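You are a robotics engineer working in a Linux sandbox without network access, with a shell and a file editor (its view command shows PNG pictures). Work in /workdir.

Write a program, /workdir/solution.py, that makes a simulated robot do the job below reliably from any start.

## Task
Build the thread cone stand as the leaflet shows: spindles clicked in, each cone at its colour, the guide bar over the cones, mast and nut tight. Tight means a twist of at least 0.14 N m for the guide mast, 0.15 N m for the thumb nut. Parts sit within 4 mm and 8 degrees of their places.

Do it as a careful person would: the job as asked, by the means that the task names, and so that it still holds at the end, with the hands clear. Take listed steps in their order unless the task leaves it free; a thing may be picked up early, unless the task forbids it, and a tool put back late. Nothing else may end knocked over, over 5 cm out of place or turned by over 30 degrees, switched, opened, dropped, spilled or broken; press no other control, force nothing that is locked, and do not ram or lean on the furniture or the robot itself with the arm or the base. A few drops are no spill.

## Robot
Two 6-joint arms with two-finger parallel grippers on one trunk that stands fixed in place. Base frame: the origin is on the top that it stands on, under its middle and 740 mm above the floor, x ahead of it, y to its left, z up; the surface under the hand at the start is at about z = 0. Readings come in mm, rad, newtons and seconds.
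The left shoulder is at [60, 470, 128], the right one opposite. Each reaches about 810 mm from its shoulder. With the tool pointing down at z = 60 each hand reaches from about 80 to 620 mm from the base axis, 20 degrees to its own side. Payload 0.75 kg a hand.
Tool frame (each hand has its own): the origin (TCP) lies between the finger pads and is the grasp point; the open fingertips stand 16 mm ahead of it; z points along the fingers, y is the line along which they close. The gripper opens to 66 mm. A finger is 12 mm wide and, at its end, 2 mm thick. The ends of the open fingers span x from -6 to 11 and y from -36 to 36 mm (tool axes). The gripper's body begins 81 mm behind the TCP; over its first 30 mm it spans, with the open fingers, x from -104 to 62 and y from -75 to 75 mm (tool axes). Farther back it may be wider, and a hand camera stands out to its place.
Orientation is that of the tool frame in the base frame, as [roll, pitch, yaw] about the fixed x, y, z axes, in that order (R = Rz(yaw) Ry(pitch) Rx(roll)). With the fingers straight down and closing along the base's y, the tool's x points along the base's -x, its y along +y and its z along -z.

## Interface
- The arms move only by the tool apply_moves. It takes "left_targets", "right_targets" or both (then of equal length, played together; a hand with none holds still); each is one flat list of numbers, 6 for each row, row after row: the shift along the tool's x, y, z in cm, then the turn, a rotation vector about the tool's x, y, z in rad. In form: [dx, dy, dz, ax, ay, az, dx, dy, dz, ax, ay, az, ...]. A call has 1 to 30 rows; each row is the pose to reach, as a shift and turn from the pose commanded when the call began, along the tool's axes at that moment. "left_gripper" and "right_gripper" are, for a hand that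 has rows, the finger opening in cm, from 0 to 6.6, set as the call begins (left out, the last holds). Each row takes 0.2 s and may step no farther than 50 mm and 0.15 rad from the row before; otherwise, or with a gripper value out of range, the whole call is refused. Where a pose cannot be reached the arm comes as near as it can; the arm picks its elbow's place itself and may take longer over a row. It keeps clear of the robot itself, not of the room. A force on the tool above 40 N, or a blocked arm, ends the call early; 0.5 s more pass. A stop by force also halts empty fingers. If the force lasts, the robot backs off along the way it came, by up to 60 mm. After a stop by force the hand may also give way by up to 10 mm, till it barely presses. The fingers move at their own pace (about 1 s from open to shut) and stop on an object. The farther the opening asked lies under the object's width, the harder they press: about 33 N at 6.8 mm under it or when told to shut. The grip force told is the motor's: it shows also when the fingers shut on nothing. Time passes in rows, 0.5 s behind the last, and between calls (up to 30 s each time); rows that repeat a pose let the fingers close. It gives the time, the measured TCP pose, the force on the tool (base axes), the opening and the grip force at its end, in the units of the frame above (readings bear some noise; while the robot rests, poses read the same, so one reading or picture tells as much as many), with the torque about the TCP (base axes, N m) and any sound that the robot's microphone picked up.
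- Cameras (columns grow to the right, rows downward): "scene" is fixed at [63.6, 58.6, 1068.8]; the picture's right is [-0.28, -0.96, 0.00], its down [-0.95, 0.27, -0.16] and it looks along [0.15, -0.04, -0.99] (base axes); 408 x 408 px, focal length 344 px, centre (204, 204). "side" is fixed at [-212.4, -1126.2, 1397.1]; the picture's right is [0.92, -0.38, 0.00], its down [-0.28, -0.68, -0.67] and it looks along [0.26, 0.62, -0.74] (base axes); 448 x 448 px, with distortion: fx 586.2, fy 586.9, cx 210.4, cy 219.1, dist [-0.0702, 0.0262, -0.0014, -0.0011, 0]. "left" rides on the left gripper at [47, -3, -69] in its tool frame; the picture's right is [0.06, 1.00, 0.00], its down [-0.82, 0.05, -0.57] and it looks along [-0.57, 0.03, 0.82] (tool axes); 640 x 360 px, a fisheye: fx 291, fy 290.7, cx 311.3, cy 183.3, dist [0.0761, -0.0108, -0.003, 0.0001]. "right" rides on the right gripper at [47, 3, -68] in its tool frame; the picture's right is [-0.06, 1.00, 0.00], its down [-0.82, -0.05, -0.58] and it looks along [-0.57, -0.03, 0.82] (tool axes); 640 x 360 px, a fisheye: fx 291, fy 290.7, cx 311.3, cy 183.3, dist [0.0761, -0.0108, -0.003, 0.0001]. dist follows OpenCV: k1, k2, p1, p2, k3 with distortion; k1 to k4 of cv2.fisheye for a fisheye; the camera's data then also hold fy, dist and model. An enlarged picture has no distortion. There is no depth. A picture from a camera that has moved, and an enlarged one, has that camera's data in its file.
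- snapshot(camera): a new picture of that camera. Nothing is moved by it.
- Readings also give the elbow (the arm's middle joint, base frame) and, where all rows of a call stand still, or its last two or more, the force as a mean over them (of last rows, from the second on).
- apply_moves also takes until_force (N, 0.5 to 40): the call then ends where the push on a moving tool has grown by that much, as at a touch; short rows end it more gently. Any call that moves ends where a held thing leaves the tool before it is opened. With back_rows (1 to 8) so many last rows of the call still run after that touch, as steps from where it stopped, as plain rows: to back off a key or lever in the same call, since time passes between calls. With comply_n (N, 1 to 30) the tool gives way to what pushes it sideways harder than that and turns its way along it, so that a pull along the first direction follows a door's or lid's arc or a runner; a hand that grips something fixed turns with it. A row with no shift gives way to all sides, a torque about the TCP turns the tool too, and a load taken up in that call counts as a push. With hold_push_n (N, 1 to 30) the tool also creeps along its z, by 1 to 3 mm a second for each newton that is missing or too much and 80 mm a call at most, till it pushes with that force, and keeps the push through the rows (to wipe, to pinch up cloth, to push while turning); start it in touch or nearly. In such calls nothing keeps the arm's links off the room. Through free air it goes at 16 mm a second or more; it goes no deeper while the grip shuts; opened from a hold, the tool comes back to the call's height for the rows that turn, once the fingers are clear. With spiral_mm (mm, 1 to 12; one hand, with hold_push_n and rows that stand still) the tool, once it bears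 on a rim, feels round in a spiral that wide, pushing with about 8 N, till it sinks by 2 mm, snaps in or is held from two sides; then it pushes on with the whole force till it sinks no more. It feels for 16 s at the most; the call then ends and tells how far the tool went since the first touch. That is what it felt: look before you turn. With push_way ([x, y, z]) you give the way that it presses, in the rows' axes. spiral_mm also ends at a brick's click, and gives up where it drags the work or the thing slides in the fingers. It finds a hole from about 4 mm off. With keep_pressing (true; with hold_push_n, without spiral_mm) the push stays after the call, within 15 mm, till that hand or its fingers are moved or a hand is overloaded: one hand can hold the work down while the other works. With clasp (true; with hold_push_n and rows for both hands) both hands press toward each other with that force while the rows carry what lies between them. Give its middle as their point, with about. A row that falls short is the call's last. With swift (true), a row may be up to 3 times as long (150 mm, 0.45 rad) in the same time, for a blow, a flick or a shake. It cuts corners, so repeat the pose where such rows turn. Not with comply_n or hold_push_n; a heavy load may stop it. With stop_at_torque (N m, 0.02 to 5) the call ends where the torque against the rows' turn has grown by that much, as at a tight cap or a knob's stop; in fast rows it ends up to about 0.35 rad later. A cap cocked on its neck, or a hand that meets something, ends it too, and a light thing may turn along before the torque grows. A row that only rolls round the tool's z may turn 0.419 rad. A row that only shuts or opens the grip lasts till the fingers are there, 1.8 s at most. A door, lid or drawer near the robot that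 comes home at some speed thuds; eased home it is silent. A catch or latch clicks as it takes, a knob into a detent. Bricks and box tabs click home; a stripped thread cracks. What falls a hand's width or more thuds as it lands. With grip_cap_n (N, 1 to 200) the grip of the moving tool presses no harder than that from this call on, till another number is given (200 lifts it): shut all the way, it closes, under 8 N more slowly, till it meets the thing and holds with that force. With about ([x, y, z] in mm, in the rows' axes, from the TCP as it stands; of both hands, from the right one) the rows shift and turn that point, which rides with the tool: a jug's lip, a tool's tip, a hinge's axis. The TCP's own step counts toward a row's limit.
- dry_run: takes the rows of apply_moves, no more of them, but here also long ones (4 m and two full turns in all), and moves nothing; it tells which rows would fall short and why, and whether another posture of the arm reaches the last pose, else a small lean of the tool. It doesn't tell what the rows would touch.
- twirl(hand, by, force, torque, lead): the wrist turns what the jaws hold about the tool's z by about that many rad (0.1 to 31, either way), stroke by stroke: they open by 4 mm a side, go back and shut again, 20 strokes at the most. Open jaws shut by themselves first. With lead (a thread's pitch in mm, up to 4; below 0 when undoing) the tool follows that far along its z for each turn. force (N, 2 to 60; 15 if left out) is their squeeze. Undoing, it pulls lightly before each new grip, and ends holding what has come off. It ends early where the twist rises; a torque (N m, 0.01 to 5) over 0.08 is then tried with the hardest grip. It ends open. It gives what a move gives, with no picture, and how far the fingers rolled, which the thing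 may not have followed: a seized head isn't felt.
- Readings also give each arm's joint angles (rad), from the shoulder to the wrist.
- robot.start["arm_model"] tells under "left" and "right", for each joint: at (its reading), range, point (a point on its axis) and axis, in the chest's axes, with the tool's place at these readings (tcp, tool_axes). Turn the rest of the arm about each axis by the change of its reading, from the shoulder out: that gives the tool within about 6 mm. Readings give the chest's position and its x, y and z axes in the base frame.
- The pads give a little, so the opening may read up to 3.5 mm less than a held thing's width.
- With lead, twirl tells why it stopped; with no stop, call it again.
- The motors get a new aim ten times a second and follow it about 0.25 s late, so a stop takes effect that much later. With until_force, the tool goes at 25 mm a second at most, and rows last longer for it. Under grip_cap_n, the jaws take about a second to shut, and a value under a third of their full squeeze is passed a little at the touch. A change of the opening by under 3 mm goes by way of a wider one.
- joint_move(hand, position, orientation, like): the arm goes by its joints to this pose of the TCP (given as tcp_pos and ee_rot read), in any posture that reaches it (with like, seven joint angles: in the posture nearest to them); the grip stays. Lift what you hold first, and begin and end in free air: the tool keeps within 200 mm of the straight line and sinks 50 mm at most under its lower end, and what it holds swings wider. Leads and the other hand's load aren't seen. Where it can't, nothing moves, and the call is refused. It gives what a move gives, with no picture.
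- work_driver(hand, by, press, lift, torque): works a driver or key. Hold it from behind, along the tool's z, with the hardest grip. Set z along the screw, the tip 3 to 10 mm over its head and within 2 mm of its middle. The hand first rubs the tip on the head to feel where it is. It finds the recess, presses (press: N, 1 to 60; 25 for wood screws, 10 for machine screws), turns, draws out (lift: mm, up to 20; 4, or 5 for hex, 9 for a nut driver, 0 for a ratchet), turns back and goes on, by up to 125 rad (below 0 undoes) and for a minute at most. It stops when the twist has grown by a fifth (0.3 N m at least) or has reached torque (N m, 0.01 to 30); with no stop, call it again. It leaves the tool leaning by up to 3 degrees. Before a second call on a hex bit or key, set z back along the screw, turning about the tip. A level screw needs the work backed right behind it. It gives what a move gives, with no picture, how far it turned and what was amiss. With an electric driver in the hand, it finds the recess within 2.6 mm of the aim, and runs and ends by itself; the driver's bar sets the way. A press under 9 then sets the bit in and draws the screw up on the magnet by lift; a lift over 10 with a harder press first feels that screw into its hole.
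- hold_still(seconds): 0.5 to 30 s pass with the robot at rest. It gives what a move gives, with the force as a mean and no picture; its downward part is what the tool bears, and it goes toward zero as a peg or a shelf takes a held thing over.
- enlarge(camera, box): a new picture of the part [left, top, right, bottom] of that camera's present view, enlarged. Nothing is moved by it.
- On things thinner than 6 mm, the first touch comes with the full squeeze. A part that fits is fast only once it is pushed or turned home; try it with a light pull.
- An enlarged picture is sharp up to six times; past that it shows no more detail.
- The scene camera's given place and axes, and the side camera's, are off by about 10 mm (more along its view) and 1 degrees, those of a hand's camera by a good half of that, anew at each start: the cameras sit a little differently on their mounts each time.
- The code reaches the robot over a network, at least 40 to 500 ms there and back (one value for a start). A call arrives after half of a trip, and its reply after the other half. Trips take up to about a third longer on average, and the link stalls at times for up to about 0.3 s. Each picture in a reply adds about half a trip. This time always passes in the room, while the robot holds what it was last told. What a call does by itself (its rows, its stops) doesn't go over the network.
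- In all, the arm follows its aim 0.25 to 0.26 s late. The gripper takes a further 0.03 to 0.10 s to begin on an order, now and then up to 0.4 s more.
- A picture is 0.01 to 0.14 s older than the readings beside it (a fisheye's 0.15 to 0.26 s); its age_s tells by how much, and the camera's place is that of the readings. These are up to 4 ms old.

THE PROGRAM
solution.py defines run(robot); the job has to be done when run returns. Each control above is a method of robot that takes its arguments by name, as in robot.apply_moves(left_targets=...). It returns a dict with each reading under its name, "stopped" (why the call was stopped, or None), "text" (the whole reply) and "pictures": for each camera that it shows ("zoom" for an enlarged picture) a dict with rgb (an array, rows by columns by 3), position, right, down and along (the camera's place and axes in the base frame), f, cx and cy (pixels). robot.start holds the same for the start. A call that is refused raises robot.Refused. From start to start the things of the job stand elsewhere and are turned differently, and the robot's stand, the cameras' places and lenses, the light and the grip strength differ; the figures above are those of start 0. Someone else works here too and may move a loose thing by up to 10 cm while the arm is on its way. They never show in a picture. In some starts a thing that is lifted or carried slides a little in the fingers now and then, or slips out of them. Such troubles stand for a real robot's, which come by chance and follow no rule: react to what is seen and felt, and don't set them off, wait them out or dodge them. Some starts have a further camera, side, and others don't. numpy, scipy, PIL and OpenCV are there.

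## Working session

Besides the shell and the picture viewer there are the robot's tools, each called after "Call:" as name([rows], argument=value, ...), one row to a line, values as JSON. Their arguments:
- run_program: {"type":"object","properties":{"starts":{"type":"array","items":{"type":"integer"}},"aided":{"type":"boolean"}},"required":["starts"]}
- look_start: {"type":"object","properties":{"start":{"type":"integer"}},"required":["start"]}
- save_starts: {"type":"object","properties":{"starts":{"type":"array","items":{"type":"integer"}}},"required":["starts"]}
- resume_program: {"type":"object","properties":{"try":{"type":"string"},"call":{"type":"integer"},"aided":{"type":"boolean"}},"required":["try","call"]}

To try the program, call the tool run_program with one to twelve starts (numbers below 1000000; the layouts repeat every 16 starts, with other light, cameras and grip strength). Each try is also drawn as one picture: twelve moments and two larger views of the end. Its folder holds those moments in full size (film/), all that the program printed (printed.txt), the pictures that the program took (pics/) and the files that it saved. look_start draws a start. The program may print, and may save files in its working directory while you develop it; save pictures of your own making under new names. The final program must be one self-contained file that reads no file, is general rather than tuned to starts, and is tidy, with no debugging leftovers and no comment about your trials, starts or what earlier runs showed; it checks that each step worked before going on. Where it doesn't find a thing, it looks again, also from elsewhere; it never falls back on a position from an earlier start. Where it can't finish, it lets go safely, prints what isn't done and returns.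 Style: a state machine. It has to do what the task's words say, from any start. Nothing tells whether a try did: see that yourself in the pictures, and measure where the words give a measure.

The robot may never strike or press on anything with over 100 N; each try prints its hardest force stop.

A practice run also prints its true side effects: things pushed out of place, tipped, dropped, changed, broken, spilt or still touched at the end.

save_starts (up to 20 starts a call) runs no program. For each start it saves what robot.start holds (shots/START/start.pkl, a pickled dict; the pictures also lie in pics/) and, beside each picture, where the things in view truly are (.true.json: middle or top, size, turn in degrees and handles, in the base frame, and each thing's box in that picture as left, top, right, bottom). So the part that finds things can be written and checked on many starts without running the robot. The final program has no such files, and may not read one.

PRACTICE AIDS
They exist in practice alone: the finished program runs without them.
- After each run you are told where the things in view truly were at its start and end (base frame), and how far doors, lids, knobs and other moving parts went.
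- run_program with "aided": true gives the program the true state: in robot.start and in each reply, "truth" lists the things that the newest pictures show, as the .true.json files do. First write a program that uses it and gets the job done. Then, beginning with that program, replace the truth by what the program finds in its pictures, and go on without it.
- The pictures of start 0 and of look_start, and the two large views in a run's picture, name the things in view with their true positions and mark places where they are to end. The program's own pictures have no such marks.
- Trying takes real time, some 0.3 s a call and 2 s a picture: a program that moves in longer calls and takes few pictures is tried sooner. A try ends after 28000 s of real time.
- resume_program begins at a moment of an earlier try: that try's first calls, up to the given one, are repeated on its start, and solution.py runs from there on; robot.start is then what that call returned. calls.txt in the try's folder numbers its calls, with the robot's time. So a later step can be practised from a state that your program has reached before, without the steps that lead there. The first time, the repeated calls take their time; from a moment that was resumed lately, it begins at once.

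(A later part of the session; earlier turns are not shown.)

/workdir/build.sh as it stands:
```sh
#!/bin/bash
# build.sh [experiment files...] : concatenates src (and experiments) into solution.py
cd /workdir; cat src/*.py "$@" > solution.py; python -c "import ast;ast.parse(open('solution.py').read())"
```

Call:
run_program(starts=[126,127,128,129,130,131,132,133])

```text
start 126: the program ran to its end; ended at 1363 s after 743 calls; force stops 0; side effects: none; picture: runs/055_start126/film.png
truly, at the start (base frame, mm): cone adapter middle [311.0, 191.0, 26.0], turned -7.0 degrees; cone adapter middle [459.0, 240.0, 26.0], turned 171.0 degrees; cone adapter middle [325.0, 342.0, 26.0], turned 41.0 degrees; cone adapter middle [188.0, 60.0, 21.0], turned 36.0 degrees; overlocker cone middle [147.0, -307.0, 20.0], turned 63.0 degrees; overlocker cone middle [377.0, -364.0, 50.0], turned 149.0 degrees; overlocker cone middle [279.0, -280.0, 50.0], turned -90.0 degrees; overlocker cone middle [350.0, -265.0, 50.0], turned -90.0 degrees; thread guide bar middle [455.0, -50.0, 24.0], turned -90.0 degrees; steel spindle middle [260.0, 312.0, 53.0], turned -90.0 degrees; steel spindle middle [260.0, 267.0, 53.0], turned -90.0 degrees; steel spindle middle [260.0, 222.0, 53.0], turned -90.0 degrees; steel spindle middle [260.0, 177.0, 53.0], turned -90.0 degrees; guide mast middle [440.0, 150.0, 93.0], turned -90.0 degrees; thumb nut middle [498.0, -164.0, 17.0], turned 92.0 degrees; cone stand base middle [320.0, -40.0, 23.0], turned -90.0 degrees
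truly, at the end (base frame, mm): cone adapter middle [320.0, -91.0, 42.0], turned 114.0 degrees; cone adapter middle [321.0, 78.0, 42.0], turned 132.0 degrees; cone adapter middle [320.0, 9.0, 42.0], turned 161.0 degrees; cone adapter middle [320.0, -158.0, 42.0], turned -86.0 degrees; overlocker cone middle [322.0, 78.0, 74.0], turned -31.0 degrees; overlocker cone middle [320.0, 8.0, 74.0], turned -131.0 degrees; overlocker cone middle [320.0, -92.0, 74.0], turned -70.0 degrees; overlocker cone middle [321.0, -157.0, 74.0], turned -59.0 degrees; thread guide bar middle [320.0, -40.0, 180.0], turned -90.0 degrees; steel spindle middle [320.0, 10.0, 53.0], turned -30.0 degrees; steel spindle middle [320.0, 78.0, 53.0], turned -100.0 degrees; steel spindle middle [320.0, -90.0, 53.0], turned 2.0 degrees; steel spindle middle [320.0, -158.0, 53.0], turned 22.0 degrees; guide mast middle [320.0, -40.0, 109.0], turned -106.0 degrees; thumb nut middle [320.0, -40.0, 192.0], turned 105.0 degrees; red top middle [476.0, 468.0, 32.0], its own corners (two of the hem, then the upper outer ends) [[480.0, 389.0, 1.0], [472.0, 461.0, 1.0], [574.0, 517.0, 1.0], [399.0, 413.0, 1.0]], the middle of its top edge [498.0, 552.0, 5.0], 21% lying open
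let go of the mast at [318.6 -23.7  55.7]
place: let go on purpose
let go of the black cone at [ 320.8 -212.7  131.4]
place: let go on purpose
The stand is built.
calls 743 real 1854 done 15 troubles 2

start 127: the program ran to its end; ended at 1432 s after 803 calls; force stops 0; side effects: none; picture: runs/055_start127/film.png
truly, at the start (base frame, mm): cone adapter middle [192.0, 288.0, 22.0], turned 99.0 degrees; cone adapter middle [120.0, -1.0, 17.0], turned -103.0 degrees; cone adapter middle [372.0, 286.0, 26.0], turned 134.0 degrees; cone adapter middle [305.0, 176.0, 26.0], turned 122.0 degrees; overlocker cone middle [300.0, -353.0, 50.0], turned -76.0 degrees; overlocker cone middle [373.0, -415.0, 50.0], turned -75.0 degrees; overlocker cone middle [135.0, -325.0, 20.0], turned 74.0 degrees; overlocker cone middle [350.0, -265.0, 50.0], turned -90.0 degrees; thread guide bar middle [455.0, -50.0, 24.0], turned -90.0 degrees; steel spindle middle [260.0, 312.0, 53.0], turned -90.0 degrees; steel spindle middle [260.0, 267.0, 53.0], turned -90.0 degrees; steel spindle middle [260.0, 222.0, 53.0], turned -90.0 degrees; steel spindle middle [260.0, 177.0, 53.0], turned -90.0 degrees; guide mast middle [440.0, 150.0, 93.0], turned -90.0 degrees; thumb nut middle [465.0, -224.0, 17.0], turned 38.0 degrees; cone stand base middle [320.0, -40.0, 23.0], turned -90.0 degrees
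truly, at the end (base frame, mm): cone adapter middle [319.0, -91.0, 42.0], turned -79.0 degrees; cone adapter middle [319.0, -158.0, 42.0], turned -127.0 degrees; cone adapter middle [320.0, 9.0, 42.0], turned -116.0 degrees; cone adapter middle [320.0, 78.0, 42.0], turned -117.0 degrees; overlocker cone middle [320.0, 77.0, 74.0], turned -136.0 degrees; overlocker cone middle [321.0, 8.0, 74.0], turned 165.0 degrees; overlocker cone middle [319.0, -90.0, 74.0], turned 78.0 degrees; overlocker cone middle [319.0, -158.0, 74.0], turned -80.0 degrees; thread guide bar middle [320.0, -40.0, 180.0], turned -90.0 degrees; steel spindle middle [320.0, 9.0, 53.0], turned -20.0 degrees; steel spindle middle [320.0, 77.0, 53.0], turned -100.0 degrees; steel spindle middle [319.0, -91.0, 53.0], turned 1.0 degrees; steel spindle middle [319.0, -159.0, 53.0], turned -5.0 degrees; guide mast middle [319.0, -41.0, 109.0], turned -123.0 degrees; thumb nut middle [319.0, -41.0, 192.0], turned 101.0 degrees; red top middle [476.0, 468.0, 32.0], its own corners (two of the hem, then the upper outer ends) [[480.0, 389.0, 1.0], [472.0, 461.0, 1.0], [574.0, 517.0, 1.0], [399.0, 413.0, 1.0]], the middle of its top edge [498.0, 552.0, 5.0], 21% lying open
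let go of the mast at [381.3  48.7  58.7]
place: let go on purpose
let go of the spindle at [ 316.8 -157.6   56.5]
place: let go on purpose
pick: the adapter is not where it was
The stand is built.
calls 803 real 1924 done 15 troubles 3

start 128: the program ran to its end; ended at 1951 s after 898 calls; force stops 0; side effects: none; picture: runs/055_start128/film.png
truly, at the start (base frame, mm): cone adapter middle [305.0, 151.0, 26.0], turned 113.0 degrees; cone adapter middle [479.0, 200.0, 26.0], turned 55.0 degrees; cone adapter middle [194.0, 151.0, 23.0], turned -73.0 degrees; cone adapter middle [480.0, 276.0, 26.0], turned -177.0 degrees; overlocker cone middle [204.0, -475.0, 41.0], turned -105.0 degrees; overlocker cone middle [368.0, -411.0, 50.0], turned -38.0 degrees; overlocker cone middle [229.0, -263.0, 50.0], turned 46.0 degrees; overlocker cone middle [342.0, -282.0, 50.0], turned -151.0 degrees; thread guide bar middle [455.0, -50.0, 24.0], turned -90.0 degrees; steel spindle middle [260.0, 312.0, 53.0], turned -90.0 degrees; steel spindle middle [260.0, 267.0, 53.0], turned -90.0 degrees; steel spindle middle [260.0, 222.0, 53.0], turned -90.0 degrees; steel spindle middle [260.0, 177.0, 53.0], turned -90.0 degrees; guide mast middle [440.0, 150.0, 93.0], turned -90.0 degrees; thumb nut middle [454.0, -215.0, 17.0], turned 178.0 degrees; cone stand base middle [320.0, -40.0, 23.0], turned -90.0 degrees
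truly, at the end (base frame, mm): cone adapter middle [320.0, -158.0, 42.0], turned -117.0 degrees; cone adapter middle [320.0, 10.0, 42.0], turned 19.0 degrees; overlocker cone middle [320.0, 79.0, 74.0], turned 166.0 degrees; overlocker cone middle [320.0, 10.0, 74.0], turned 29.0 degrees; overlocker cone middle [320.0, -92.0, 74.0], turned 77.0 degrees; overlocker cone middle [320.0, -157.0, 74.0], turned -131.0 degrees; thread guide bar middle [446.0, -51.0, 24.0], turned -92.0 degrees; guide mast middle [320.0, -40.0, 109.0], turned -108.0 degrees; thumb nut middle [454.0, -215.0, 17.0], turned 178.0 degrees; red top middle [476.0, 468.0, 32.0], its own corners (two of the hem, then the upper outer ends) [[480.0, 389.0, 1.0], [472.0, 461.0, 1.0], [574.0, 517.0, 1.0], [399.0, 413.0, 1.0]], the middle of its top edge [498.0, 552.0, 5.0], 21% lying open
pick: the adapter is not where it was
let go of the bar at [454.3 -51.2 161.5]
place: let go on purpose
free_up: no hand gets at the bar
free_up: no hand gets at the bar
free_up: no hand gets at the bar
free_up: the bar is not where it was
pick: the fingers did not close on the bar
pick: the bar is not where it was
Not done: bar, nut, bar in line over the cones
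calls 898 real 2315 done 13 troubles 8

start 129: the program ran to its end; ended at 1552 s after 787 calls; force stops 0; side effects: none; picture: runs/055_start129/film.png
truly, at the start (base frame, mm): cone adapter middle [329.0, 151.0, 26.0], turned -122.0 degrees; cone adapter middle [94.0, 267.0, 17.0], turned -29.0 degrees; cone adapter middle [142.0, 177.0, 22.0], turned 160.0 degrees; cone adapter middle [145.0, 99.0, 23.0], turned 43.0 degrees; overlocker cone middle [189.0, -406.0, 50.0], turned -180.0 degrees; overlocker cone middle [318.0, -405.0, 50.0], turned -89.0 degrees; overlocker cone middle [87.0, -243.0, 20.0], turned -90.0 degrees; overlocker cone middle [300.0, -265.0, 50.0], turned -90.0 degrees; thread guide bar middle [405.0, -50.0, 24.0], turned -90.0 degrees; steel spindle middle [210.0, 312.0, 53.0], turned -90.0 degrees; steel spindle middle [210.0, 267.0, 53.0], turned -90.0 degrees; steel spindle middle [210.0, 222.0, 53.0], turned -90.0 degrees; steel spindle middle [210.0, 177.0, 53.0], turned -90.0 degrees; guide mast middle [390.0, 150.0, 93.0], turned -90.0 degrees; thumb nut middle [396.0, -215.0, 17.0], turned 175.0 degrees; cone stand base middle [270.0, -40.0, 23.0], turned -90.0 degrees
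truly, at the end (base frame, mm): cone adapter middle [270.0, 78.0, 42.0], turned -141.0 degrees; cone adapter middle [270.0, 9.0, 42.0], turned 161.0 degrees; cone adapter middle [270.0, -158.0, 42.0], turned 155.0 degrees; overlocker cone middle [271.0, 79.0, 74.0], turned 21.0 degrees; overlocker cone middle [269.0, 8.0, 74.0], turned -168.0 degrees; overlocker cone middle [269.0, -92.0, 74.0], turned -136.0 degrees; overlocker cone middle [270.0, -159.0, 74.0], turned -160.0 degrees; thread guide bar middle [271.0, -40.0, 180.0], turned -90.0 degrees; steel spindle middle [270.0, 9.0, 53.0], turned -100.0 degrees; guide mast middle [270.0, -41.0, 109.0], turned -108.0 degrees; thumb nut middle [270.0, -41.0, 192.0], turned -1.0 degrees; red top middle [426.0, 468.0, 32.0], its own corners (two of the hem, then the upper outer ends) [[430.0, 389.0, 1.0], [422.0, 461.0, 1.0], [524.0, 517.0, 1.0], [349.0, 413.0, 1.0]], the middle of its top edge [448.0, 552.0, 5.0], 21% lying open
let go of the adapter at [195.6  36.2 178. ]
place: let go on purpose
let go of the bar at [271.9 -47.3 228. ]
place: let go on purpose
The stand is built.
calls 787 real 2027 done 15 troubles 2

start 130: the program ran to its end; ended at 1650 s after 807 calls; force stops 0; side effects: none; picture: runs/055_start130/film.png
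truly, at the start (base frame, mm): cone adapter middle [468.0, 258.0, 22.0], turned -104.0 degrees; cone adapter middle [80.0, -35.0, 17.0], turned 159.0 degrees; cone adapter middle [335.0, 208.0, 26.0], turned 63.0 degrees; cone adapter middle [405.0, 300.0, 26.0], turned -5.0 degrees; overlocker cone middle [192.0, -336.0, 50.0], turned 144.0 degrees; overlocker cone middle [334.0, -486.0, 20.0], turned -9.0 degrees; overlocker cone middle [181.0, -247.0, 50.0], turned 28.0 degrees; overlocker cone middle [289.0, -288.0, 50.0], turned 16.0 degrees; thread guide bar middle [405.0, -50.0, 24.0], turned -90.0 degrees; steel spindle middle [210.0, 312.0, 53.0], turned -90.0 degrees; steel spindle middle [210.0, 267.0, 53.0], turned -90.0 degrees; steel spindle middle [210.0, 222.0, 53.0], turned -90.0 degrees; steel spindle middle [210.0, 177.0, 53.0], turned -90.0 degrees; guide mast middle [390.0, 150.0, 93.0], turned -90.0 degrees; thumb nut middle [423.0, -228.0, 17.0], turned -112.0 degrees; cone stand base middle [270.0, -40.0, 23.0], turned -90.0 degrees
truly, at the end (base frame, mm): cone adapter middle [270.0, -90.0, 42.0], turned 41.0 degrees; cone adapter middle [270.0, -158.0, 42.0], turned 170.0 degrees; cone adapter middle [271.0, 9.0, 42.0], turned -157.0 degrees; cone adapter middle [271.0, 77.0, 42.0], turned -44.0 degrees; overlocker cone middle [271.0, 76.0, 74.0], turned -146.0 degrees; overlocker cone middle [272.0, 9.0, 74.0], turned 136.0 degrees; overlocker cone middle [271.0, -91.0, 74.0], turned 28.0 degrees; overlocker cone middle [271.0, -159.0, 74.0], turned 37.0 degrees; thread guide bar middle [271.0, -40.0, 180.0], turned -90.0 degrees; steel spindle middle [270.0, 77.0, 53.0], turned -99.0 degrees; steel spindle middle [270.0, 9.0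, 53.0], turned -180.0 degrees; steel spindle middle [270.0, -91.0, 53.0], turned 102.0 degrees; steel spindle middle [270.0, -159.0, 53.0], turned 0.0 degrees; guide mast middle [270.0, -41.0, 109.0], turned -109.0 degrees; thumb nut middle [270.0, -41.0, 192.0], turned -49.0 degrees; red top middle [426.0, 468.0, 32.0], its own corners (two of the hem, then the upper outer ends) [[430.0, 389.0, 1.0], [422.0, 461.0, 1.0], [524.0, 517.0, 1.0], [349.0, 413.0, 1.0]], the middle of its top edge [448.0, 552.0, 5.0], 21% lying open
let go of the spindle at [188.9 142.7 112.5]
place: let go on purpose
let go of the bar at [250.3 -43.4 210.8]
place: let go on purpose
The stand is built.
calls 807 real 2104 done 15 troubles 2

start 131: the program ran to its end; ended at 1643 s after 834 calls; force stops 0; side effects: none; picture: runs/055_start131/film.png
truly, at the start (base frame, mm): cone adapter middle [464.0, 296.0, 26.0], turned 12.0 degrees; cone adapter middle [324.0, 184.0, 26.0], turned -84.0 degrees; cone adapter middle [192.0, 313.0, 22.0], turned 56.0 degrees; cone adapter middle [150.0, -15.0, 17.0], turned 174.0 degrees; overlocker cone middle [131.0, -314.0, 41.0], turned 27.0 degrees; overlocker cone middle [343.0, -380.0, 50.0], turned -14.0 degrees; overlocker cone middle [240.0, -243.0, 50.0], turned -50.0 degrees; overlocker cone middle [376.0, -269.0, 50.0], turned 69.0 degrees; thread guide bar middle [455.0, -50.0, 24.0], turned -90.0 degrees; steel spindle middle [260.0, 312.0, 53.0], turned -90.0 degrees; steel spindle middle [260.0, 267.0, 53.0], turned -90.0 degrees; steel spindle middle [260.0, 222.0, 53.0], turned -90.0 degrees; steel spindle middle [260.0, 177.0, 53.0], turned -90.0 degrees; guide mast middle [440.0, 150.0, 93.0],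 turned -90.0 degrees; thumb nut middle [400.0, -135.0, 17.0], turned -7.0 degrees; cone stand base middle [320.0, -40.0, 23.0], turned -90.0 degrees
truly, at the end (base frame, mm): cone adapter middle [320.0, 76.0, 42.0], turned -28.0 degrees; cone adapter middle [321.0, 8.0, 42.0], turned 36.0 degrees; cone adapter middle [321.0, -91.0, 42.0], turned -127.0 degrees; cone adapter middle [321.0, -159.0, 42.0], turned 145.0 degrees; overlocker cone middle [320.0, 75.0, 74.0], turned 156.0 degrees; overlocker cone middle [322.0, 8.0, 74.0], turned 55.0 degrees; overlocker cone middle [321.0, -91.0, 74.0], turned -30.0 degrees; overlocker cone middle [322.0, -160.0, 74.0], turned 88.0 degrees; thread guide bar middle [320.0, -41.0, 180.0], turned -90.0 degrees; steel spindle middle [320.0, 8.0, 53.0], turned -31.0 degrees; steel spindle middle [320.0, 76.0, 53.0], turned -91.0 degrees; steel spindle middle [320.0, -92.0, 53.0], turned -7.0 degrees; steel spindle middle [320.0, -160.0, 53.0], turned 12.0 degrees; guide mast middle [320.0, -42.0, 109.0], turned -157.0 degrees; thumb nut middle [320.0, -42.0, 192.0], turned 148.0 degrees; red top middle [476.0, 468.0, 32.0], its own corners (two of the hem, then the upper outer ends) [[480.0, 389.0, 1.0], [472.0, 461.0, 1.0], [574.0, 517.0, 1.0], [399.0, 413.0, 1.0]], the middle of its top edge [498.0, 552.0, 5.0], 21% lying open
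let go of the mast at [425.9 140.8  56.3]
place: let go on purpose
let go of the nut at [ 353.5 -194.3  247.6]
place: let go on purpose
pick: the nut has shifted
The stand is built.
calls 834 real 2065 done 15 troubles 3

start 132: the program ran to its end; ended at 1450 s after 801 calls; force stops 0; side effects: none; picture: runs/055_start132/film.png
truly, at the start (base frame, mm): cone adapter middle [491.0, 309.0, 26.0], turned -25.0 degrees; cone adapter middle [343.0, 454.0, 26.0], turned 137.0 degrees; cone adapter middle [340.0, 389.0, 26.0], turned 25.0 degrees; cone adapter middle [115.0, 344.0, 17.0], turned -176.0 degrees; overlocker cone middle [123.0, -311.0, 41.0], turned -87.0 degrees; overlocker cone middle [365.0, -244.0, 50.0], turned -22.0 degrees; overlocker cone middle [282.0, -202.0, 50.0], turned 35.0 degrees; overlocker cone middle [350.0, -165.0, 50.0], turned -90.0 degrees; thread guide bar middle [455.0, 50.0, 24.0], turned -90.0 degrees; steel spindle middle [260.0, 412.0, 53.0], turned -90.0 degrees; steel spindle middle [260.0, 367.0, 53.0], turned -90.0 degrees; steel spindle middle [260.0, 322.0, 53.0], turned -90.0 degrees; steel spindle middle [260.0, 277.0, 53.0], turned -90.0 degrees; guide mast middle [440.0, 250.0, 93.0], turned -90.0 degrees; thumb nut middle [475.0, -138.0, 17.0], turned -176.0 degrees; red top middle [476.0, 568.0, 32.0], its own corners (two of the hem, then the upper outer ends) [[480.0, 489.0, 1.0], [472.0, 561.0, 1.0], [574.0, 617.0, 1.0], [399.0, 513.0, 1.0]], the middle of its top edge [498.0, 652.0, 5.0], 21% lying open
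truly, at the end (base frame, mm): cone adapter middle [320.0, -58.0, 42.0], turned -84.0 degrees; cone adapter middle [320.0, 178.0, 42.0], turned 68.0 degrees; cone adapter middle [320.0, 9.0, 42.0], turned -35.0 degrees; cone adapter middle [320.0, 110.0, 42.0], turned -16.0 degrees; overlocker cone middle [320.0, 179.0, 74.0], turned 43.0 degrees; overlocker cone middle [319.0, 110.0, 74.0], turned -12.0 degrees; overlocker cone middle [319.0, 9.0, 74.0], turned 45.0 degrees; overlocker cone middle [321.0, -59.0, 74.0], turned 40.0 degrees; thread guide bar middle [321.0, 60.0, 180.0], turned -91.0 degrees; steel spindle middle [320.0, -58.0, 53.0], turned 21.0 degrees; steel spindle middle [321.0, 178.0, 53.0], turned -148.0 degrees; steel spindle middle [320.0, 110.0, 53.0], turned -31.0 degrees; steel spindle middle [320.0, 10.0, 53.0], turned -130.0 degrees; guide mast middle [320.0, 60.0, 109.0], turned -120.0 degrees; thumb nut middle [320.0, 60.0, 192.0], turned 146.0 degrees; red top middle [476.0, 568.0, 32.0], its own corners (two of the hem, then the upper outer ends) [[480.0, 489.0, 1.0], [472.0, 561.0, 1.0], [574.0, 617.0, 1.0], [399.0, 513.0, 1.0]], the middle of its top edge [498.0, 652.0, 5.0], 21% lying open
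let go of the spindle at [305.2  18.9 186.4]
place: let go on purpose
The stand is built.
calls 801 real 1886 done 15 troubles 1

start 133: the program ran to its end; ended at 2038 s after 796 calls; force stops 0; side effects: none; picture: runs/055_start133/film.png
truly, at the start (base frame, mm): cone adapter middle [325.0, 208.0, 26.0], turned 48.0 degrees; cone adapter middle [303.0, 374.0, 22.0], turned 148.0 degrees; cone adapter middle [305.0, 274.0, 26.0], turned 42.0 degrees; cone adapter middle [150.0, 61.0, 17.0], turned 22.0 degrees; overlocker cone middle [247.0, -411.0, 50.0], turned -177.0 degrees; overlocker cone middle [316.0, -497.0, 20.0], turned 179.0 degrees; overlocker cone middle [124.0, -294.0, 41.0], turned -29.0 degrees; overlocker cone middle [357.0, -313.0, 50.0], turned -119.0 degrees; thread guide bar middle [455.0, -50.0, 24.0], turned -90.0 degrees; steel spindle middle [260.0, 312.0, 53.0], turned -90.0 degrees; steel spindle middle [260.0, 267.0, 53.0], turned -90.0 degrees; steel spindle middle [260.0, 222.0, 53.0], turned -90.0 degrees; steel spindle middle [260.0, 177.0, 53.0], turned -90.0 degrees; guide mast middle [440.0, 150.0, 93.0], turned -90.0 degrees; thumb nut middle [430.0, -225.0, 17.0], turned -90.0 degrees; cone stand base middle [320.0, -40.0, 23.0], turned -90.0 degrees
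truly, at the end (base frame, mm): cone adapter middle [321.0, 9.0, 42.0], turned 178.0 degrees; cone adapter middle [321.0, -91.0, 42.0], turned 55.0 degrees; cone adapter middle [320.0, -159.0, 42.0], turned -8.0 degrees; overlocker cone middle [320.0, 76.0, 74.0], turned 12.0 degrees; overlocker cone middle [321.0, 9.0, 74.0], turned -112.0 degrees; overlocker cone middle [321.0, -91.0, 74.0], turned -38.0 degrees; overlocker cone middle [321.0, -158.0, 74.0], turned -99.0 degrees; thread guide bar middle [249.0, -60.0, 19.0], turned -88.0 degrees; guide mast middle [320.0, -41.0, 109.0], turned -111.0 degrees; thumb nut middle [430.0, -225.0, 17.0], turned -90.0 degrees; red top middle [476.0, 468.0, 32.0], its own corners (two of the hem, then the upper outer ends) [[480.0, 389.0, 1.0], [472.0, 461.0, 1.0], [574.0, 517.0, 1.0], [399.0, 413.0, 1.0]], the middle of its top edge [498.0, 552.0, 5.0], 21% lying open
let go of the bar at [297.  -52.4 213.2]
place: let go on purpose
pick: the bar has shifted
pick: the fingers did not close on the bar
pick: the fingers did not close on the bar
pick: the fingers did not close on the bar
pick: the fingers did not close on the bar
pick: the bar is not where it was
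choose: no part for the bar is to be found
choose: no part for the bar is to be found
Not done: bar, nut, bar in line over the cones
calls 796 real 2805 done 13 troubles 9
```

```bash
cd /workdir; ./build.sh
```

```text
(no output)
```

```bash
cd /workdir; for s in 128 133; do echo == $s; awk '/DROPPED bar/{f=1} f' runs/055_start$s/notes.txt | grep -v "  look" | cut -c1-170 | head -48; ls runs/055_start$s | grep -E "stock|ck_" | sort -t_ -k2 -n | tail -22 | tr '\n' ' '; done
```

```text
== 128
[528] DROPPED bar [454.3 -51.2 161.5]
[529]   reply apply_moves thud 
[530]   shut 0.0 24.0
[530] TROUBLE let go on purpose
[530] RECOVER t=1051 real 1379 
[532] SURVEY t=1056 real 1382 
[544]     try rack 0.60 [260.9 240.7   9.8] 1
[544]     try nut 0.73 [ 465.5 -214.6    9.2] 2
[544]     try bar 0.43 [453.5 -51.8   8.1] 0
[544]     try bar 0.43 [453.5 -51.8   8.1] 0
[544]     try bar 0.43 [453.5 -51.8   7.9] 0
[544]     try bar 0.43 [453.5 -51.8   8.1] 0
[544]     try bar 0.43 [453.5 -51.8   8.1] 0
[544]     try bar 0.43 [453.5 -51.8   7.9] 0
[544]   stock 17s lost bar |
[551]     try rack 0.62 [320.6 240.5  10.4] 0
[551]     try rack 0.62 [320.6 240.5  10.4] 0
[551]     try rack 0.61 [320.2 240.1  11.7] 0
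[551]     try bar 0.46 [522.5 -33.3   2.3] 0
[551]     try bar 0.46 [522.4 -33.5   2.4] 0
[551]     try bar 0.46 [522.6 -33.2   2.1] 0
[551]     try nut 0.73 [ 530.2 -207.3   -0.1] 1
[551]     try nut 0.37 [ 441.  -543.8    0.1] 2
[551]     try nut 0.36 [ 188.  -414.8   -0.4] 1
[551]     try nut 0.32 [ 174.2 -392.1    0. ] 1
[551]     try nut 0.31 [159.2 -45.   -0.5] 1
[551]   stock 21s lost | rack:[320.6 240.5 10.4],0 bar:[522.5 -33.3  2.3],0 nut:[ 530.2 -207.3  -0.1],1
[551] CALIBRATE t=1063 real 1462 
[551] CHOOSE t=1063 real 1463 
[551] FREE_UP t=1063 real 1463 
[555]   fit BAR 0.51 moved [-2.7  0.1  8.1] [-0.1 -0.2  1.4] at [192.8   5.5  10.4] [-0.2  0. ]
[560]   settle  gl187.4,-143.9,22.2 
[563] SURVEY t=1143 real 1493 
[575]     try rack 0.60 [260.8 240.8   9.6] 1
[575]     try rack 0.60 [260.8 240.7   9.6] 1
[575]     try rack 0.43 [261.3 227.4  11.8] 0
[575]     try rack 0.33 [592.2 594.7  -0.9] 0
[575]     try rack 0.33 [592.2 594.7  -0.9] 0
[575]     try bar 0.43 [453.5 -51.8   7.8] 0
[575]     try bar 0.43 [453.5 -51.8   7.9] 0
[575]     try bar 0.42 [453.5 -51.8   7.8] 0
[575]     try nut 0.73 [ 465.5 -214.5    9.2] 2
[575]     try nut 0.72 [ 465.5 -214.5    8.9] 2
[575]     try bar 0.43 [453.5 -51.8   7.8] 0
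[575]     try bar 0.43 [453.5 -51.8   7.9] 0
[575]     try bar 0.42 [453.5 -51.8   7.8] 0
[575]   stock 19s lost | rack:[260.8 240.8  9.6],1 nut:[ 465.5 -214.5  9.2],2
[575] CALIBRATE t=1151 real 1546 
ck_772.pkl ck_784.pkl stock_784.jpg ck_794.pkl ck_806.pkl stock_806.jpg ck_812.pkl ck_814.pkl ck_825.pkl stock_825.jpg ck_828.pkl ck_830.pkl stock_841.jpg ck_848.pkl stock_848.jpg ck_861.pkl ck_873.pkl stock_873.jpg ck_885.pkl ck_897.pkl stock_897.jpg ck_898.pkl == 133
[550] DROPPED bar [297.  -52.4 213.2]
[552]   shut 0.0 25.3
[552] TROUBLE let go on purpose
[552] RECOVER t=1001 real 1320 
[554] SURVEY t=1005 real 1322 
[566]     try rack 0.59 [255.9 251.   10.2] 1
[566]     try nut 0.75 [ 426.4 -218.3    8.9] 3
[566]     try bar 0.53 [270.1 -45.   26.1] 0
[566]     try bar 0.53 [270.1 -45.   26. ] 0
[566]     try bar 0.52 [270.  -45.   26.5] 0
[566]     try bar 0.33 [-59.  -86.6   0.1] 0
[566]     try bar 0.33 [ -59.2 -253.2   -0.3] 0
[566]   stock 14s lost | bar:[270.1 -45.  26. ],0
[566] CALIBRATE t=1012 real 1351 
[566] CHOOSE t=1012 real 1351 
[566] FREE_UP t=1012 real 1352 
[569]   fit BAR 0.60 moved [ 0.2  0.3 -0.1] [0.1 0.2 0.2] at [-45.9 -10.7  25.8] [ 0.2 -0.1]
[574]   settle  gl-25.3,7.1,45.8 
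[580] SURVEY t=1058 real 1384 
[593]     try rack 0.59 [255.9 251.   10.2] 1
[593]     try nut 0.75 [ 426.4 -218.2    8.9] 3
[593]     try bar 0.32 [-59.  -88.8  -0.4] 0
[593]     try bar 0.34 [ -59.2 -257.9    0.2] 0
[593]   stock 19s lost |
[593] CALIBRATE t=1066 real 1422 
[593] CHOOSE t=1066 real 1422 
[593] PICK t=1066 real 1423 right bar -> bar h=12.5 lean=-12
[597]   fit BAR 0.43 moved [ 6.6 -2.1 -5.3] [ 0.1 -0.8 -3. ] at [-108.1  -53.    20.5] [-0.6 -0.2]
[597] TROUBLE the bar has shifted
[597] RECOVER t=1098 real 1441 
[599] SURVEY t=1103 real 1443 
[611]     try rack 0.59 [255.9 251.   10.2] 1
[611]     try nut 0.76 [ 426.4 -218.2    8.9] 3
[611]     try bar 0.32 [-58.9 -86.6  -0.3] 0
[611]     try bar 0.33 [ -59.2 -253.7    0.1] 0
[611]   stock 19s lost |
[611] CALIBRATE t=1111 real 1484 
[611] CHOOSE t=1111 real 1484 
[611] PICK t=1111 real 1485 right bar -> bar h=12.5 lean=-12
[615]   fit BAR 0.41 moved [ 1.  -1.3 -2.2] [-0.  0. -0.] at [-107.2  -54.3   18.3] [-0.6 -0.2]
[619]   settle  gl-107.5,-52.4,36.6 st-107.4,-52.6,35.4 st-107.1,-52.3,35.4 
[620]   shut 0.0 25.5
[620] TROUBLE the fingers did not close on the bar
[620] RECOVER t=1151 real 1502 
[622] SURVEY t=1155 real 1504 
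[634]     try rack 0.59 [255.9 250.9  10.3] 1
[634]     try nut 0.76 [ 426.4 -218.3    8.9] 2
[634]     try bar 0.30 [244.  -52.8   8.5] 0
stock_738.jpg stock_741.jpg stock_744.jpg stock_747.jpg stock_749.jpg ck_751.pkl stock_751.jpg ck_752.pkl stock_763.jpg ck_770.pkl stock_770.jpg stock_772.jpg stock_775.jpg stock_778.jpg stock_780.jpg stock_782.jpg stock_785.jpg stock_788.jpg stock_791.jpg stock_793.jpg ck_795.pkl stock_795.jpg 
```

```bash
cd /workdir; grep -n "^class Slab" -A62 src/g_shapes.py | cut -d- -f2-; grep -n "^BAR" src/*.py; sed -n 125,148p src/h_layout.py; sed -n 160,186p src/h_layout.py;  sed -n 205,232p src/h_layout.py
```

```text
31:class Slab(Solid):
    """A box that is long in y, with rings (y, radius) drawn on its top."""

    def __init__(self, width, long, height, rings=()):
        super().__init__(np.hypot(width, long) / 2, height, [0, np.pi])
        self.half, self.rings = np.array([width, long, height]) / 2, rings
        self.corners = self.middle + grid(*[(-1, 1)] * 3) * self.half
        self.ends = np.array([(0, -long / 2, 0), (0, long / 2, 0), (0, 0, height)], float)
        self.hull, self.levers = self.corners, {0: 2 * long, 1: long, 2: long / 2}
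        self.body = grid(np.array([-0.3, 0.3]) * width, np.linspace(-0.47, 0.47, 10) * long, [height])

    def radius_at(self, z):
        return self.half[0] + 0 * z

    def outline(self, eye):
        points, tangents, contour = [], [], []
        seen = np.sign(eye - self.middle) * (np.abs(eye - self.middle) > self.half)
        for along in range(3):
            i, j = (along + 1) % 3, (along + 2) % 3
            count = int(np.clip(2 * self.half[along] / 2.5, 2, 44))
            for a, b in grid((-1, 1), (-1, 1)):
                if seen[i] == a or seen[j] == b:
                    run = np.zeros((count, 3))
                    run[:, along], run[:, i], run[:, j] = cells(1, count / 2), a, b
                    points.append(self.middle + run * self.half), tangents.append(np.eye(3)[along] + 0 * run)
                    contour.append(np.full(count, (seen[i] == a) != (seen[j] == b)))
        for y, radius in self.rings if eye[2] > self.height + 0.2 * length(eye) else ():
            radial = ring(16)
            points.append(radius * radial + (0, y, self.height)), tangents.append(np.cross(UP, radial))
            contour.append(np.ones(16, bool))
        return (np.concatenate(column) for column in (points, tangents, contour))

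    def hides(self, eye, points, margin=0.0):
        sight = unit(eye - points) + 1e-9
        low, high = ((self.middle + side * (self.half + margin) - points) / sight for side in (-1, 1))
        enters, leaves = np.minimum(low, high).max(1), np.maximum(low, high).min(1)
        return (leaves > np.maximum(enters, 0.7)) & (enters < length(eye - points))

    def blocks(self, T):
        return [block(T @ pose(p=self.middle), self.half)]

    def balls(self):
        radius = 1.2 * self.half[2]
        spots = grid(np.array([-1, 1]) * (self.half[0] - 0.7 * radius), span(self.half[1] - radius, 12), [self.half[2]])
        return np.c_[spots, np.full(len(spots), radius)]


def ring(count):
    angles = np.linspace(0, 2 * np.pi, int(count), endpoint=False)
    return np.c_[np.cos(angles), np.sin(angles), 0 * angles]


class Round(Solid):
    """A solid of revolution about z. The profile (radius, z) runs from the foot to the top."""

    def __init__(self, profile, bores=(), cuts=(), crease=0.85):
        self.profile = np.array([(0, profile[0][1]), *profile, (0, profile[-1][1])], float)
        super().__init__(*self.profile.max(0), np.arange(36) * np.pi / 18)
        self.bores, self.crease = bores, crease
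        self.corners = np.array([(side * radius, 0, z) for radius, z in self.profile for side in (-1, 1)])
        self.ends = np.outer([0, self.height], UP)
        self.hull = np.concatenate([radius * ring(8) + z * UP for radius, z in self.profile[1:-1]])
        self.body = np.concatenate([0.7 * self.radius_at(z) * ring(5) + z * UP
src/g_shapes.py:308:BAR = Slab(20, 264, 9, [(0, 3.5)] + [(y, 6) for y in SEATS])
        self.shoulders = []
        self.parts = [Part("cone", colour) for colour in THREAD_COLOURS]
        self.parts += [Part(name) for name in ["rack", "bar", "mast"] + 4 * ["adapter"] + ["nut"] + 4 * ["spindle"]]
        self.seats = []
        self.holders, self.clutter, self.misled = {}, [], []

    def list_seats(self, colours):
        """The seats in the leaflet's order of steps; colours are those of the labels, by seat."""
        self.seats = [Seat("mast")] + [Seat(name, y) for name in ("spindle", "adapter") for y in sorted(SEATS)]
        self.seats += [Seat("cone", y, colours[y]) for y in sorted(SEATS, key=abs)] + [Seat("bar"), Seat("nut")]

    def part(self, name):
        return next(part for part in self.parts if part.kind.name == name)

    def lost(self):
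        return [part for part in self.parts if part.T is None]

    def seat_pose(self, seat, z=None):
        return self.base @ pose(p=(0, seat.y, seat.kind.rest if z is None else z))

    def within(self, seat, T, height):
        """Whether the pose T is upright over the seat, with the foot no higher than that."""
        off = inverse(self.seat_pose(seat, height)) @ T
        return length(off[:2, 3]) < 4.5 and off[2, 3] < 0 and tilt_of(T) < 0.12
    def crowds(self, part, seat):
        """Whether a loose part takes up room that the seat's part needs."""
        balls = placed(part.T, part.shape.balls())
        return (length(balls[:, :2] - self.seat_pose(seat)[:2, 3]) - balls[:, 3]).min() < seat.kind.shape.radius + 2

    def move_base(self, base):
        for part in self.parts:
            if part.seat:
                part.T = base @ inverse(self.base) @ part.T
        self.base = base

    def level(self, points):
        """The height of the surface under the points."""
        return np.select([self.off_base(points) < 0, self.off_mat(points) < 0], [BASE_TOP, MAT_TOP], 0.0)

    def off_base(self, points):
        return (np.abs(carry(inverse(self.base), points)[..., :2]) - BASE_HALF).max(-1)

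    def off_mat(self, points):
        """How far the points lie beyond the mat's edge; less than 0 on the mat."""
        return (np.abs(carry(inverse(self.mat), points)[..., :2]) - MAT_HALF).max(-1)

    def guide(self, seat):
        """The part over whose top the seat's part has to go, if any."""
        return next((other.part for other in self.seats if other.kind.name == seat.kind.guide and other.y == seat.y), None)

    def lift(self, part):
    def solids(self, *but):
        solids = [(BASE, self.base), (STUD, shifted(self.base, BASE_TOP * UP))]
        return solids + [(part.shape, part.T) for part in self.parts if part not in but and part.T is not None]

    def note_holders(self):
        """The bar is laid out on two rests, the mast on a peg; these stay behind."""
        bar, mast = self.part("bar").T, self.part("mast").T
        if bar is not None:
            self.holders.setdefault("bar", block(shifted(bar, -KINDS["bar"].raised * UP), (21, 95, 10)))
        if mast is not None:
            self.holders.setdefault("mast", post(*mast[:2, 3], 4, MAT_TOP + 15))

    def leaflet(self):
        """The leaflet leans back from just behind the mat."""
        foot = self.mat @ pose(about(1, np.radians(27)), (MAT_HALF[0] + 20, 0, 0))
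        return block(foot @ pose(p=(150, 0, 150)), (150, 330, 170))

    def fixtures(self):
        """What stands round the work and is not to be touched."""
        x, y, _ = np.mean(self.shoulders, 0) - (60, 0, 0)
        blocks = [self.leaflet(), post(x, y, 40, 1200), post(x, y, 62, 30)]
        for x, y, _ in self.shoulders:
            blocks += [post(x, y, 112, 25), post(x, y, 82, 90), post(x, y, 62, 165),
                       block(flat_pose(x - 135, y, 0), (75, 56, 85))]
        return blocks + self.clutter

    def blocks(self, but=None):
        if self.base is None:
```

```bash
cd /workdir; cat src/j_survey.py
```

```text
# ---------------------------------------------------------------- finding things

TABLE = ((-100, 600), (-620, 600))


def table_view(link, camera):
    """A sharp picture of the table, pieced together from enlarged parts of a fixed camera's view."""
    view = link.picture(camera)
    points = grid(*(np.arange(*limits, 20) for limits in TABLE), [0, 90])
    uv = view.project(points)
    uv = uv[view.inside(uv)]
    zoom, low = 1.05 / view.scale(points.mean(0)), uv.min(0)
    counts = np.ceil(np.ptp(uv, axis=0) / view.size * zoom - 0.2)
    side = np.ceil((np.ptp(uv, axis=0) / counts).max()) + 3
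    corners = np.clip(low + grid(*map(np.arange, counts)) * (side - 3), 0, view.size - side).round()
    coarse = cv2.resize(view.rgb, None, fx=zoom, fy=zoom, interpolation=cv2.INTER_CUBIC).clip(0, 255)
    view.rgb, view.size = coarse.copy(), np.array(coarse.shape[1::-1])
    view.focal, view.centre = view.focal * zoom, view.centre * zoom
    for corner in corners:
        if ((uv > corner) & (uv < corner + side)).all(1).sum() > 12:
            tile = link.picture(camera, [*corner, *(corner + side)])
            scale = view.focal / tile.focal
            warp = np.c_[np.diag(scale), view.centre - scale * tile.centre]
            sharp = cv2.warpAffine(tile.rgb, warp, coarse.shape[1::-1], flags=cv2.INTER_CUBIC, borderMode=cv2.BORDER_REPLICATE)
            inside = cv2.warpAffine(np.ones(tile.rgb.shape[:2], np.float32), warp, coarse.shape[1::-1]) > 0.99
            view.rgb[inside] = (sharp[inside] * np.median((coarse[inside] + 1) / (sharp[inside].clip(0) + 1), 0)).clip(0, 255)
    return view


def colour_misfit(seen, wanted):
    """How unlike logarithmic colours are to a wanted one; brightness counts less than hue."""
    off = seen - np.log(np.asarray(wanted, np.float32) + 10)
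    brightness = off.mean(-1)
    return np.hypot(length(off - brightness[..., None]) / 0.12, brightness / 0.45)


class Finder:
    """Finds things in one located view."""

    SURE, EXPECTED = 0.45, 0.37

    def __init__(self, layout, view):
        self.layout, self.view = layout, view
        smooth = cv2.GaussianBlur(view.rgb, (0, 0), 1.0)
        self.colours = np.log(smooth * np.exp(np.log(BASE_COLOUR) - layout.base_colour(view)) + 10).astype(np.float32)
        self.scale = view.scale(view.on_level(view.size / 2, 0.0))
        small = cv2.resize(smooth, None, fx=0.25 / self.scale, fy=0.25 / self.scale,
                           interpolation=cv2.INTER_AREA).astype(np.uint8)
        ground = cv2.resize(cv2.medianBlur(small, 37), smooth.shape[1::-1]).astype(np.float32)
        self.odd = np.minimum(length(np.log(smooth + 20) - np.log(ground + 20)) / 0.25, 1)
        self.news = np.ones_like(self.odd)
        spots = grid(*(np.arange(*limits, 3) for limits in TABLE), [0])
        spots = spots[view.inside(view.project(spots), -20) & (unit(spots - view.eye) @ view.T[:3, 2] > 0.5)]
        self.spots = spots[gaps(layout.fixtures(), np.c_[spots + 10 * UP, np.full(len(spots), 3.0)][:, None]) > 0]

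    def colour(self, points):
        return np.median(sample(self.colours, self.view.project(points)), -2)

    def known(self):
        """1 where the picture shows a thing that is known."""
        known = np.zeros_like(self.odd)
        for shape, T in self.layout.solids():
            points = carry(T, shape.hull)
            if shape is not BASE and (carry(inverse(self.view.T), points)[:, 2] > 10).all():
                cv2.fillConvexPoly(known, cv2.convexHull(self.view.project(points).round().astype(np.int32)), 1)
        return known

    def compare(self, colours, known):
        """Marks as news what differs from an earlier picture, or was covered in it."""
        change = self.colours - colours
        change = length(change - cv2.blur(change, (151, 151))) / 0.1
        self.news = np.maximum(np.clip(change - 0.5, 0, 1), known).astype(np.float32)

    def ramps(self, shape):
        """Slopes at which a long shape may lie across the edge of the mat or of the base, each with its spots."""
        beside = self.layout.off_base(self.spots)
        yield MAT_TOP / shape.height, self.spots[np.abs(self.layout.off_mat(self.spots)) < shape.height / 2]
        for share in (0.85, 0.55):
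            spots = self.spots[(beside > -3) & (beside < (share - 0.35) * shape.height)]
            yield (BASE_TOP - MAT_TOP) / (share * shape.height), spots + MAT_TOP * UP

    def stances(self, shape, tilts, raised=0.0):
        """Ways for a shape to rest, also on edges: each some poses over the origin, and spots to shift them to."""
        local, beyond = carry(inverse(self.layout.mat), self.spots)[:, :2], self.layout.off_mat(self.spots)
        spots = self.spots + np.outer(self.layout.level(self.spots) + raised, UP)
        stances = []
        for tilt in np.radians(tilts):
            if 0 < tilt < 1:
                for azimuth in np.arange(4) * np.pi / 2:
                    outward = about(2, azimuth)[:2, 0]
                    at_edge = (np.abs(local @ outward - MAT_HALF @ np.abs(outward) - 7) < 12) & (beyond < 19)
                    stances.append(([shape.resting(0, 0, 0, azimuth + yaw_of(self.layout.mat), tilt)], self.spots[at_edge]))
            elif np.sin(tilt) < 0.1 and isinstance(shape, Round):
                stances.append(([shape.resting(0, 0, 0, 0, tilt)], spots[(beyond < 0) | (beyond > shape.radius_at(0.1) - 5)]))
            else:
                azimuths = np.linspace(0, 2 * np.pi, int(2 * np.pi * shape.reach / 10), endpoint=False)
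                stances.append(([shape.resting(0, 0, 0, azimuth, tilt) for azimuth in azimuths], spots))
                for slope, across in self.ramps(shape) if tilt and shape.height > 30 else ():
                    for side in (-1, 1):
                        stances.append(([shape.resting(0, 0, 0, azimuth, tilt + side * slope) for azimuth in azimuths], across))
        return stances

    def sift(self, shape, poses, share):
        """The likelier of some poses that look alike, by a few edges first and then by all, with their merits."""
        sighting = Sighting(shape, pose(poses[0, :3, :3], poses[:, :3, 3].mean(0)), self.view, whole=True)
        for step in (len(sighting.points) // 24 + 1, 1):
            merit = sighting.likeness(poses, 2.0, step) / max(sighting.weights[::step].sum(), 1) + 0.15 * share
            kept = np.argsort(-merit)[:200]
            poses, share, merit = poses[kept], share[kept], merit[kept]
        return poses, merit

    def guesses(self, part, stances, weight=1.0):
        """Poses at which the part's outline and colour show, the likeliest first."""
        view, shape, evidence = self.view, part.shape, weight * self.odd * (1 - self.known())
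        if part.colour:
            evidence *= np.clip(2 - colour_misfit(self.colours, part.colour), 0, 1).astype(np.float32)
        if shape is SPINDLE:
            evidence *= 0.4 + 0.6 * gleam(view, self.scale)
        size = int(np.clip(1.5 * shape.radius_at(0.1) * self.scale, 5, 40))
        nearby, filled, guesses = cv2.blur(evidence, (size, size)), [], []
        for poses, spots in stances:
            spots = spots[sample(nearby, view.project(spots + carry(poses[0], shape.middle))) > 0.12]
            filled += [(T, spots, sample(evidence, view.project(spots[:, None] + carry(T, shape.body))).mean(1)) for T in poses]
        least = max([0.2] + [0.35 * share.max(initial=0) for _, _, share in filled])
        for T, spots, share in filled:
            spots, share = spots[share > least], share[share > least]
            cell = np.floor(spots[:, :2] / (0.2 * view.eye[2])) @ [1000, 1]
            for k in np.unique(cell):
                poses, merit = self.sift(shape, shifted(T, spots[cell == k]), share[cell == k])
                for _ in range(4):
                    best = merit.argmax()
                    guesses.append((merit[best], poses[best]))
                    merit[length(poses[:, :3, 3] - poses[best, :3, 3]) < shape.radius] = -1
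        poses = np.array([T for merit, T in sorted(guesses, key=lambda guess: -guess[0]) if merit > 0.3]).reshape(-1, 4, 4)[:300]
        return poses[gaps([b for other, T in self.layout.solids() for b in other.blocks(T)], placed(poses, shape.balls())) > -6.5]

    def shown(self, shape, T):
        """The share of a shape's edges that this view would show."""
        return Sighting(shape, T, self.view).weights.sum() / max(Sighting(shape, T, self.view, whole=True).weights.sum(), 1)

    def fit(self, part, T):
        """The score of the pose near T that suits the picture best, and that pose."""
        shape = part.shape
        T, agreed = fit_shape(shape, T, shape.wobble(T, 2.5, 0.05), self.view, 300)
        score = (agreed + likeness(shape, T, self.view, 0.8)) / 2 * min(self.shown(shape, T) + 0.25, 1)
        if part.colour:
            score -= 0.2 * max(colour_misfit(self.colour(carry(T, shape.body)), part.colour) - 0.6, 0)
        misled = sum(kind is part.kind and shape.apart(T, other) < 15 for kind, other in self.layout.misled)
        return score - 0.04 * misled ** 2, T

    def find(self, parts, guesses, least=SURE):
        """Gives lost parts of one look the best of the guessed poses that are borne out."""
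        shape, tried, fits = parts[0].shape, [], []
        self.view.covers = self.layout.solids()
        taken = [carry(part.T, shape.middle) for part in self.layout.parts if part.shape is shape and part.T is not None]
        for T in guesses:
            middle = carry(T, shape.middle)
            if sum(length(middle - other) < max(shape.radius, 15) for other in tried) < 3 and len(tried) < 4 + 4 * len(parts):
                tried.append(middle)
                fits.append(self.fit(parts[0], T))
        for score, T in sorted(fits, key=lambda fit: -fit[0]):
            lost, middle = [part for part in parts if part.T is None], carry(T, shape.middle)
            if lost and score > least and all(length(middle - other) > 1.6 * shape.radius for other in taken):
                lost[0].T, lost[0].doubt = T, 3.0
                taken.append(middle)

    def clutter(self):
        """Posts that cover the big coloured things beside the mat."""
        x, y = (np.arange(low - 100, high + 100, 5) for low, high in TABLE)
        points = grid(x, y, [30])
        uv = self.view.project(points)
        hues = sample(self.colours, uv)
        hues -= hues.mean(1, keepdims=True)
        beyond = self.layout.off_mat(points)
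        beside = self.view.inside(uv) & (beyond > 0) & (sample(self.known(), uv) < 0.5)
        coloured = beside & (length(hues - np.median(hues[beside & (beyond < 60)], 0)) > 0.3)
        coloured = cv2.morphologyEx(coloured.reshape(len(x), len(y)).astype(np.uint8), cv2.MORPH_CLOSE, np.ones((3, 3)))
        depth = 5 * cv2.distanceTransform(np.pad(coloured, 1), cv2.DIST_L2, 5)[1:-1, 1:-1].ravel()
        open_, posts = (depth > 31) & (beyond < 150), []
        while open_.any() and len(posts) < 10:
            k = np.where(open_, depth - 0.1 * beyond, -np.inf).argmax()
            posts.append(post(*points[k, :2], depth[k] + 8, min(depth[k] + 10, 65)))
            open_ &= length(points - points[k]) > depth[k]
        return posts


class Surveyor:
    """Keeps the layout up to date from pictures of the table."""

    DOUBT = np.diag(np.r_[[15.0] * 3, [0.02] * 3] ** 2)

    def __init__(self, layout):
        self.layout = layout
        self.cameras, self.backgrounds = {}, {}

    def anchor(self, view, doubt):
        """Finds base and mat for the first time, and reads the labels. False if they do not show."""
        layout, told = self.layout, view.T
        score, layout.base = layout.search_base(view, flat_pose(300, 0, 0), 200, span(np.pi, 0.04))
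        if score > 0.6 and layout.fit_marks(view, np.sqrt(np.diag(doubt))):
            layout.fit_edges(view, doubt)
            layout.mat = layout.search_mat(view)[1]
            _, base, on_base, on_mat = layout.fit_edges(view, doubt, 4.0, (7, 7, 4, 2.5))
            if on_base > 25 and on_mat > 100:
                back = pose(about(2, difference(told, view.T)[5]))
                back = shifted(back, (told[:3, 3] - carry(back, view.eye)) * [1, 1, 0])
                layout.base, layout.mat, view.T = back @ base, back @ layout.mat, back @ view.T
                self.read_labels(Finder(layout, view))
                return True
        layout.base = layout.mat = None
        return False

    def read_labels(self, finder):
        seen = np.array([finder.colour(carry(self.layout.base, grid(span(3, 3) - 38, span(12, 4) + y, [BASE_TOP])))
                         for y in SEATS])
        order = linear_sum_assignment(np.array([colour_misfit(seen, colour) for colour in THREAD_COLOURS.values()]).T)[1]
        self.layout.list_seats({y: list(THREAD_COLOURS)[k] for y, k in zip(SEATS, order)})

    def follow_base(self, view):
        """Finds the base again, in a view whose pose is known."""
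        layout = self.layout
        score, base = layout.search_base(view, layout.base, 120, span(0.8, 0.04))
        if score > 0.6 and BASE.apart(base, layout.base) > 8:
            layout.move_base(base)
        _, base, on_base, _ = layout.fit_edges(view, 0.01 * self.DOUBT, 3.0, (7, 7, 4, 2.5))
        if on_base > 25:
            layout.move_base(base)

    def survey(self, camera, view):
        """Takes in a fixed camera's picture."""
        layout = self.layout
        if camera in self.cameras:
            view.T = self.cameras[camera]
            self.follow_base(view)
        elif not (self.anchor(view, self.DOUBT) if layout.base is None else layout.locate(view, self.DOUBT) is not None):
            return
        self.cameras[camera] = view.T
        finder = Finder(layout, view)
        if camera in self.backgrounds:
            finder.compare(*self.backgrounds[camera])
        self.take_stock(finder, camera in self.backgrounds)
        self.backgrounds.setdefault(camera, (finder.colours, finder.known()))
        if camera == "scene":
            layout.clutter = finder.clutter()

    def wanted(self):
        """The lost parts, in groups that look alike."""
        lost = self.layout.lost()
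        return [[part for part in lost if str(part) == look] for look in dict.fromkeys(map(str, lost))]

    def places(self, parts):
        """Where parts may stand that are not on the table: in the rack or, once handled, on an open seat."""
        layout, kind, rack = self.layout, parts[0].kind, self.layout.part("rack").T
        places = [rack @ pose(p=(0, y, 4)) for y in RACK_HOLES] if kind.name == "spindle" and rack is not None else []
        seats = [seat for seat in layout.seats if seat.kind is kind and not seat.part and any(part.failures for part in parts)]
        return places + [layout.seat_pose(seat, kind.rest + kind.thread) for seat in seats]

    def take_stock(self, finder, may_have_fallen):
        """Checks the loose parts in view, and looks for those that are lost or have gone."""
        layout, gone = self.layout, {}
        for part in layout.parts:
            finder.view.covers = layout.solids(part)
            if part.T is not None and not part.seat and finder.shown(part.shape, part.T) > 0.6:
                score, T = finder.fit(part, part.T)
                if score < finder.EXPECTED or part.shape.apart(T, part.T) > 6:
                    gone[part], part.T = part.T, None
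        for parts in self.wanted():
            finder.find(parts, self.places(parts), finder.EXPECTED)
            if any(part.T is None for part in parts):
                kind, raised = parts[0].kind, 0.0 if parts[0].failures else parts[0].kind.raised
                finder.find(parts, finder.guesses(parts[0], finder.stances(kind.shape, kind.usual, raised)))
        for parts in self.wanted() if may_have_fallen else ():
            kind = parts[0].kind
            finder.find(parts, finder.guesses(parts[0], finder.stances(kind.shape, kind.fallen), finder.news))
        for part, T in gone.items():
            if part.T is None:
                part.T = T
        layout.note_holders()
```

```bash
cd /workdir; python3 - <<'EOF'
import cv2,numpy as np,glob,os
def crop(f):
    im=cv2.imread(f); return im
ims=[]
for f in ('055_start128/table_544.jpg','055_start133/table_566.jpg','055_start133/table_593.jpg'):
    im=cv2.imread('runs/'+f); h,w=im.shape[:2]; print(im.shape)
    ims.append(cv2.resize(im,(640,640),interpolation=cv2.INTER_AREA))
cv2.imwrite('tmp/a.png',np.hstack(ims))
EOF
```

```text
(1314, 1314, 3)
(1287, 1287, 3)
(1287, 1287, 3)
```

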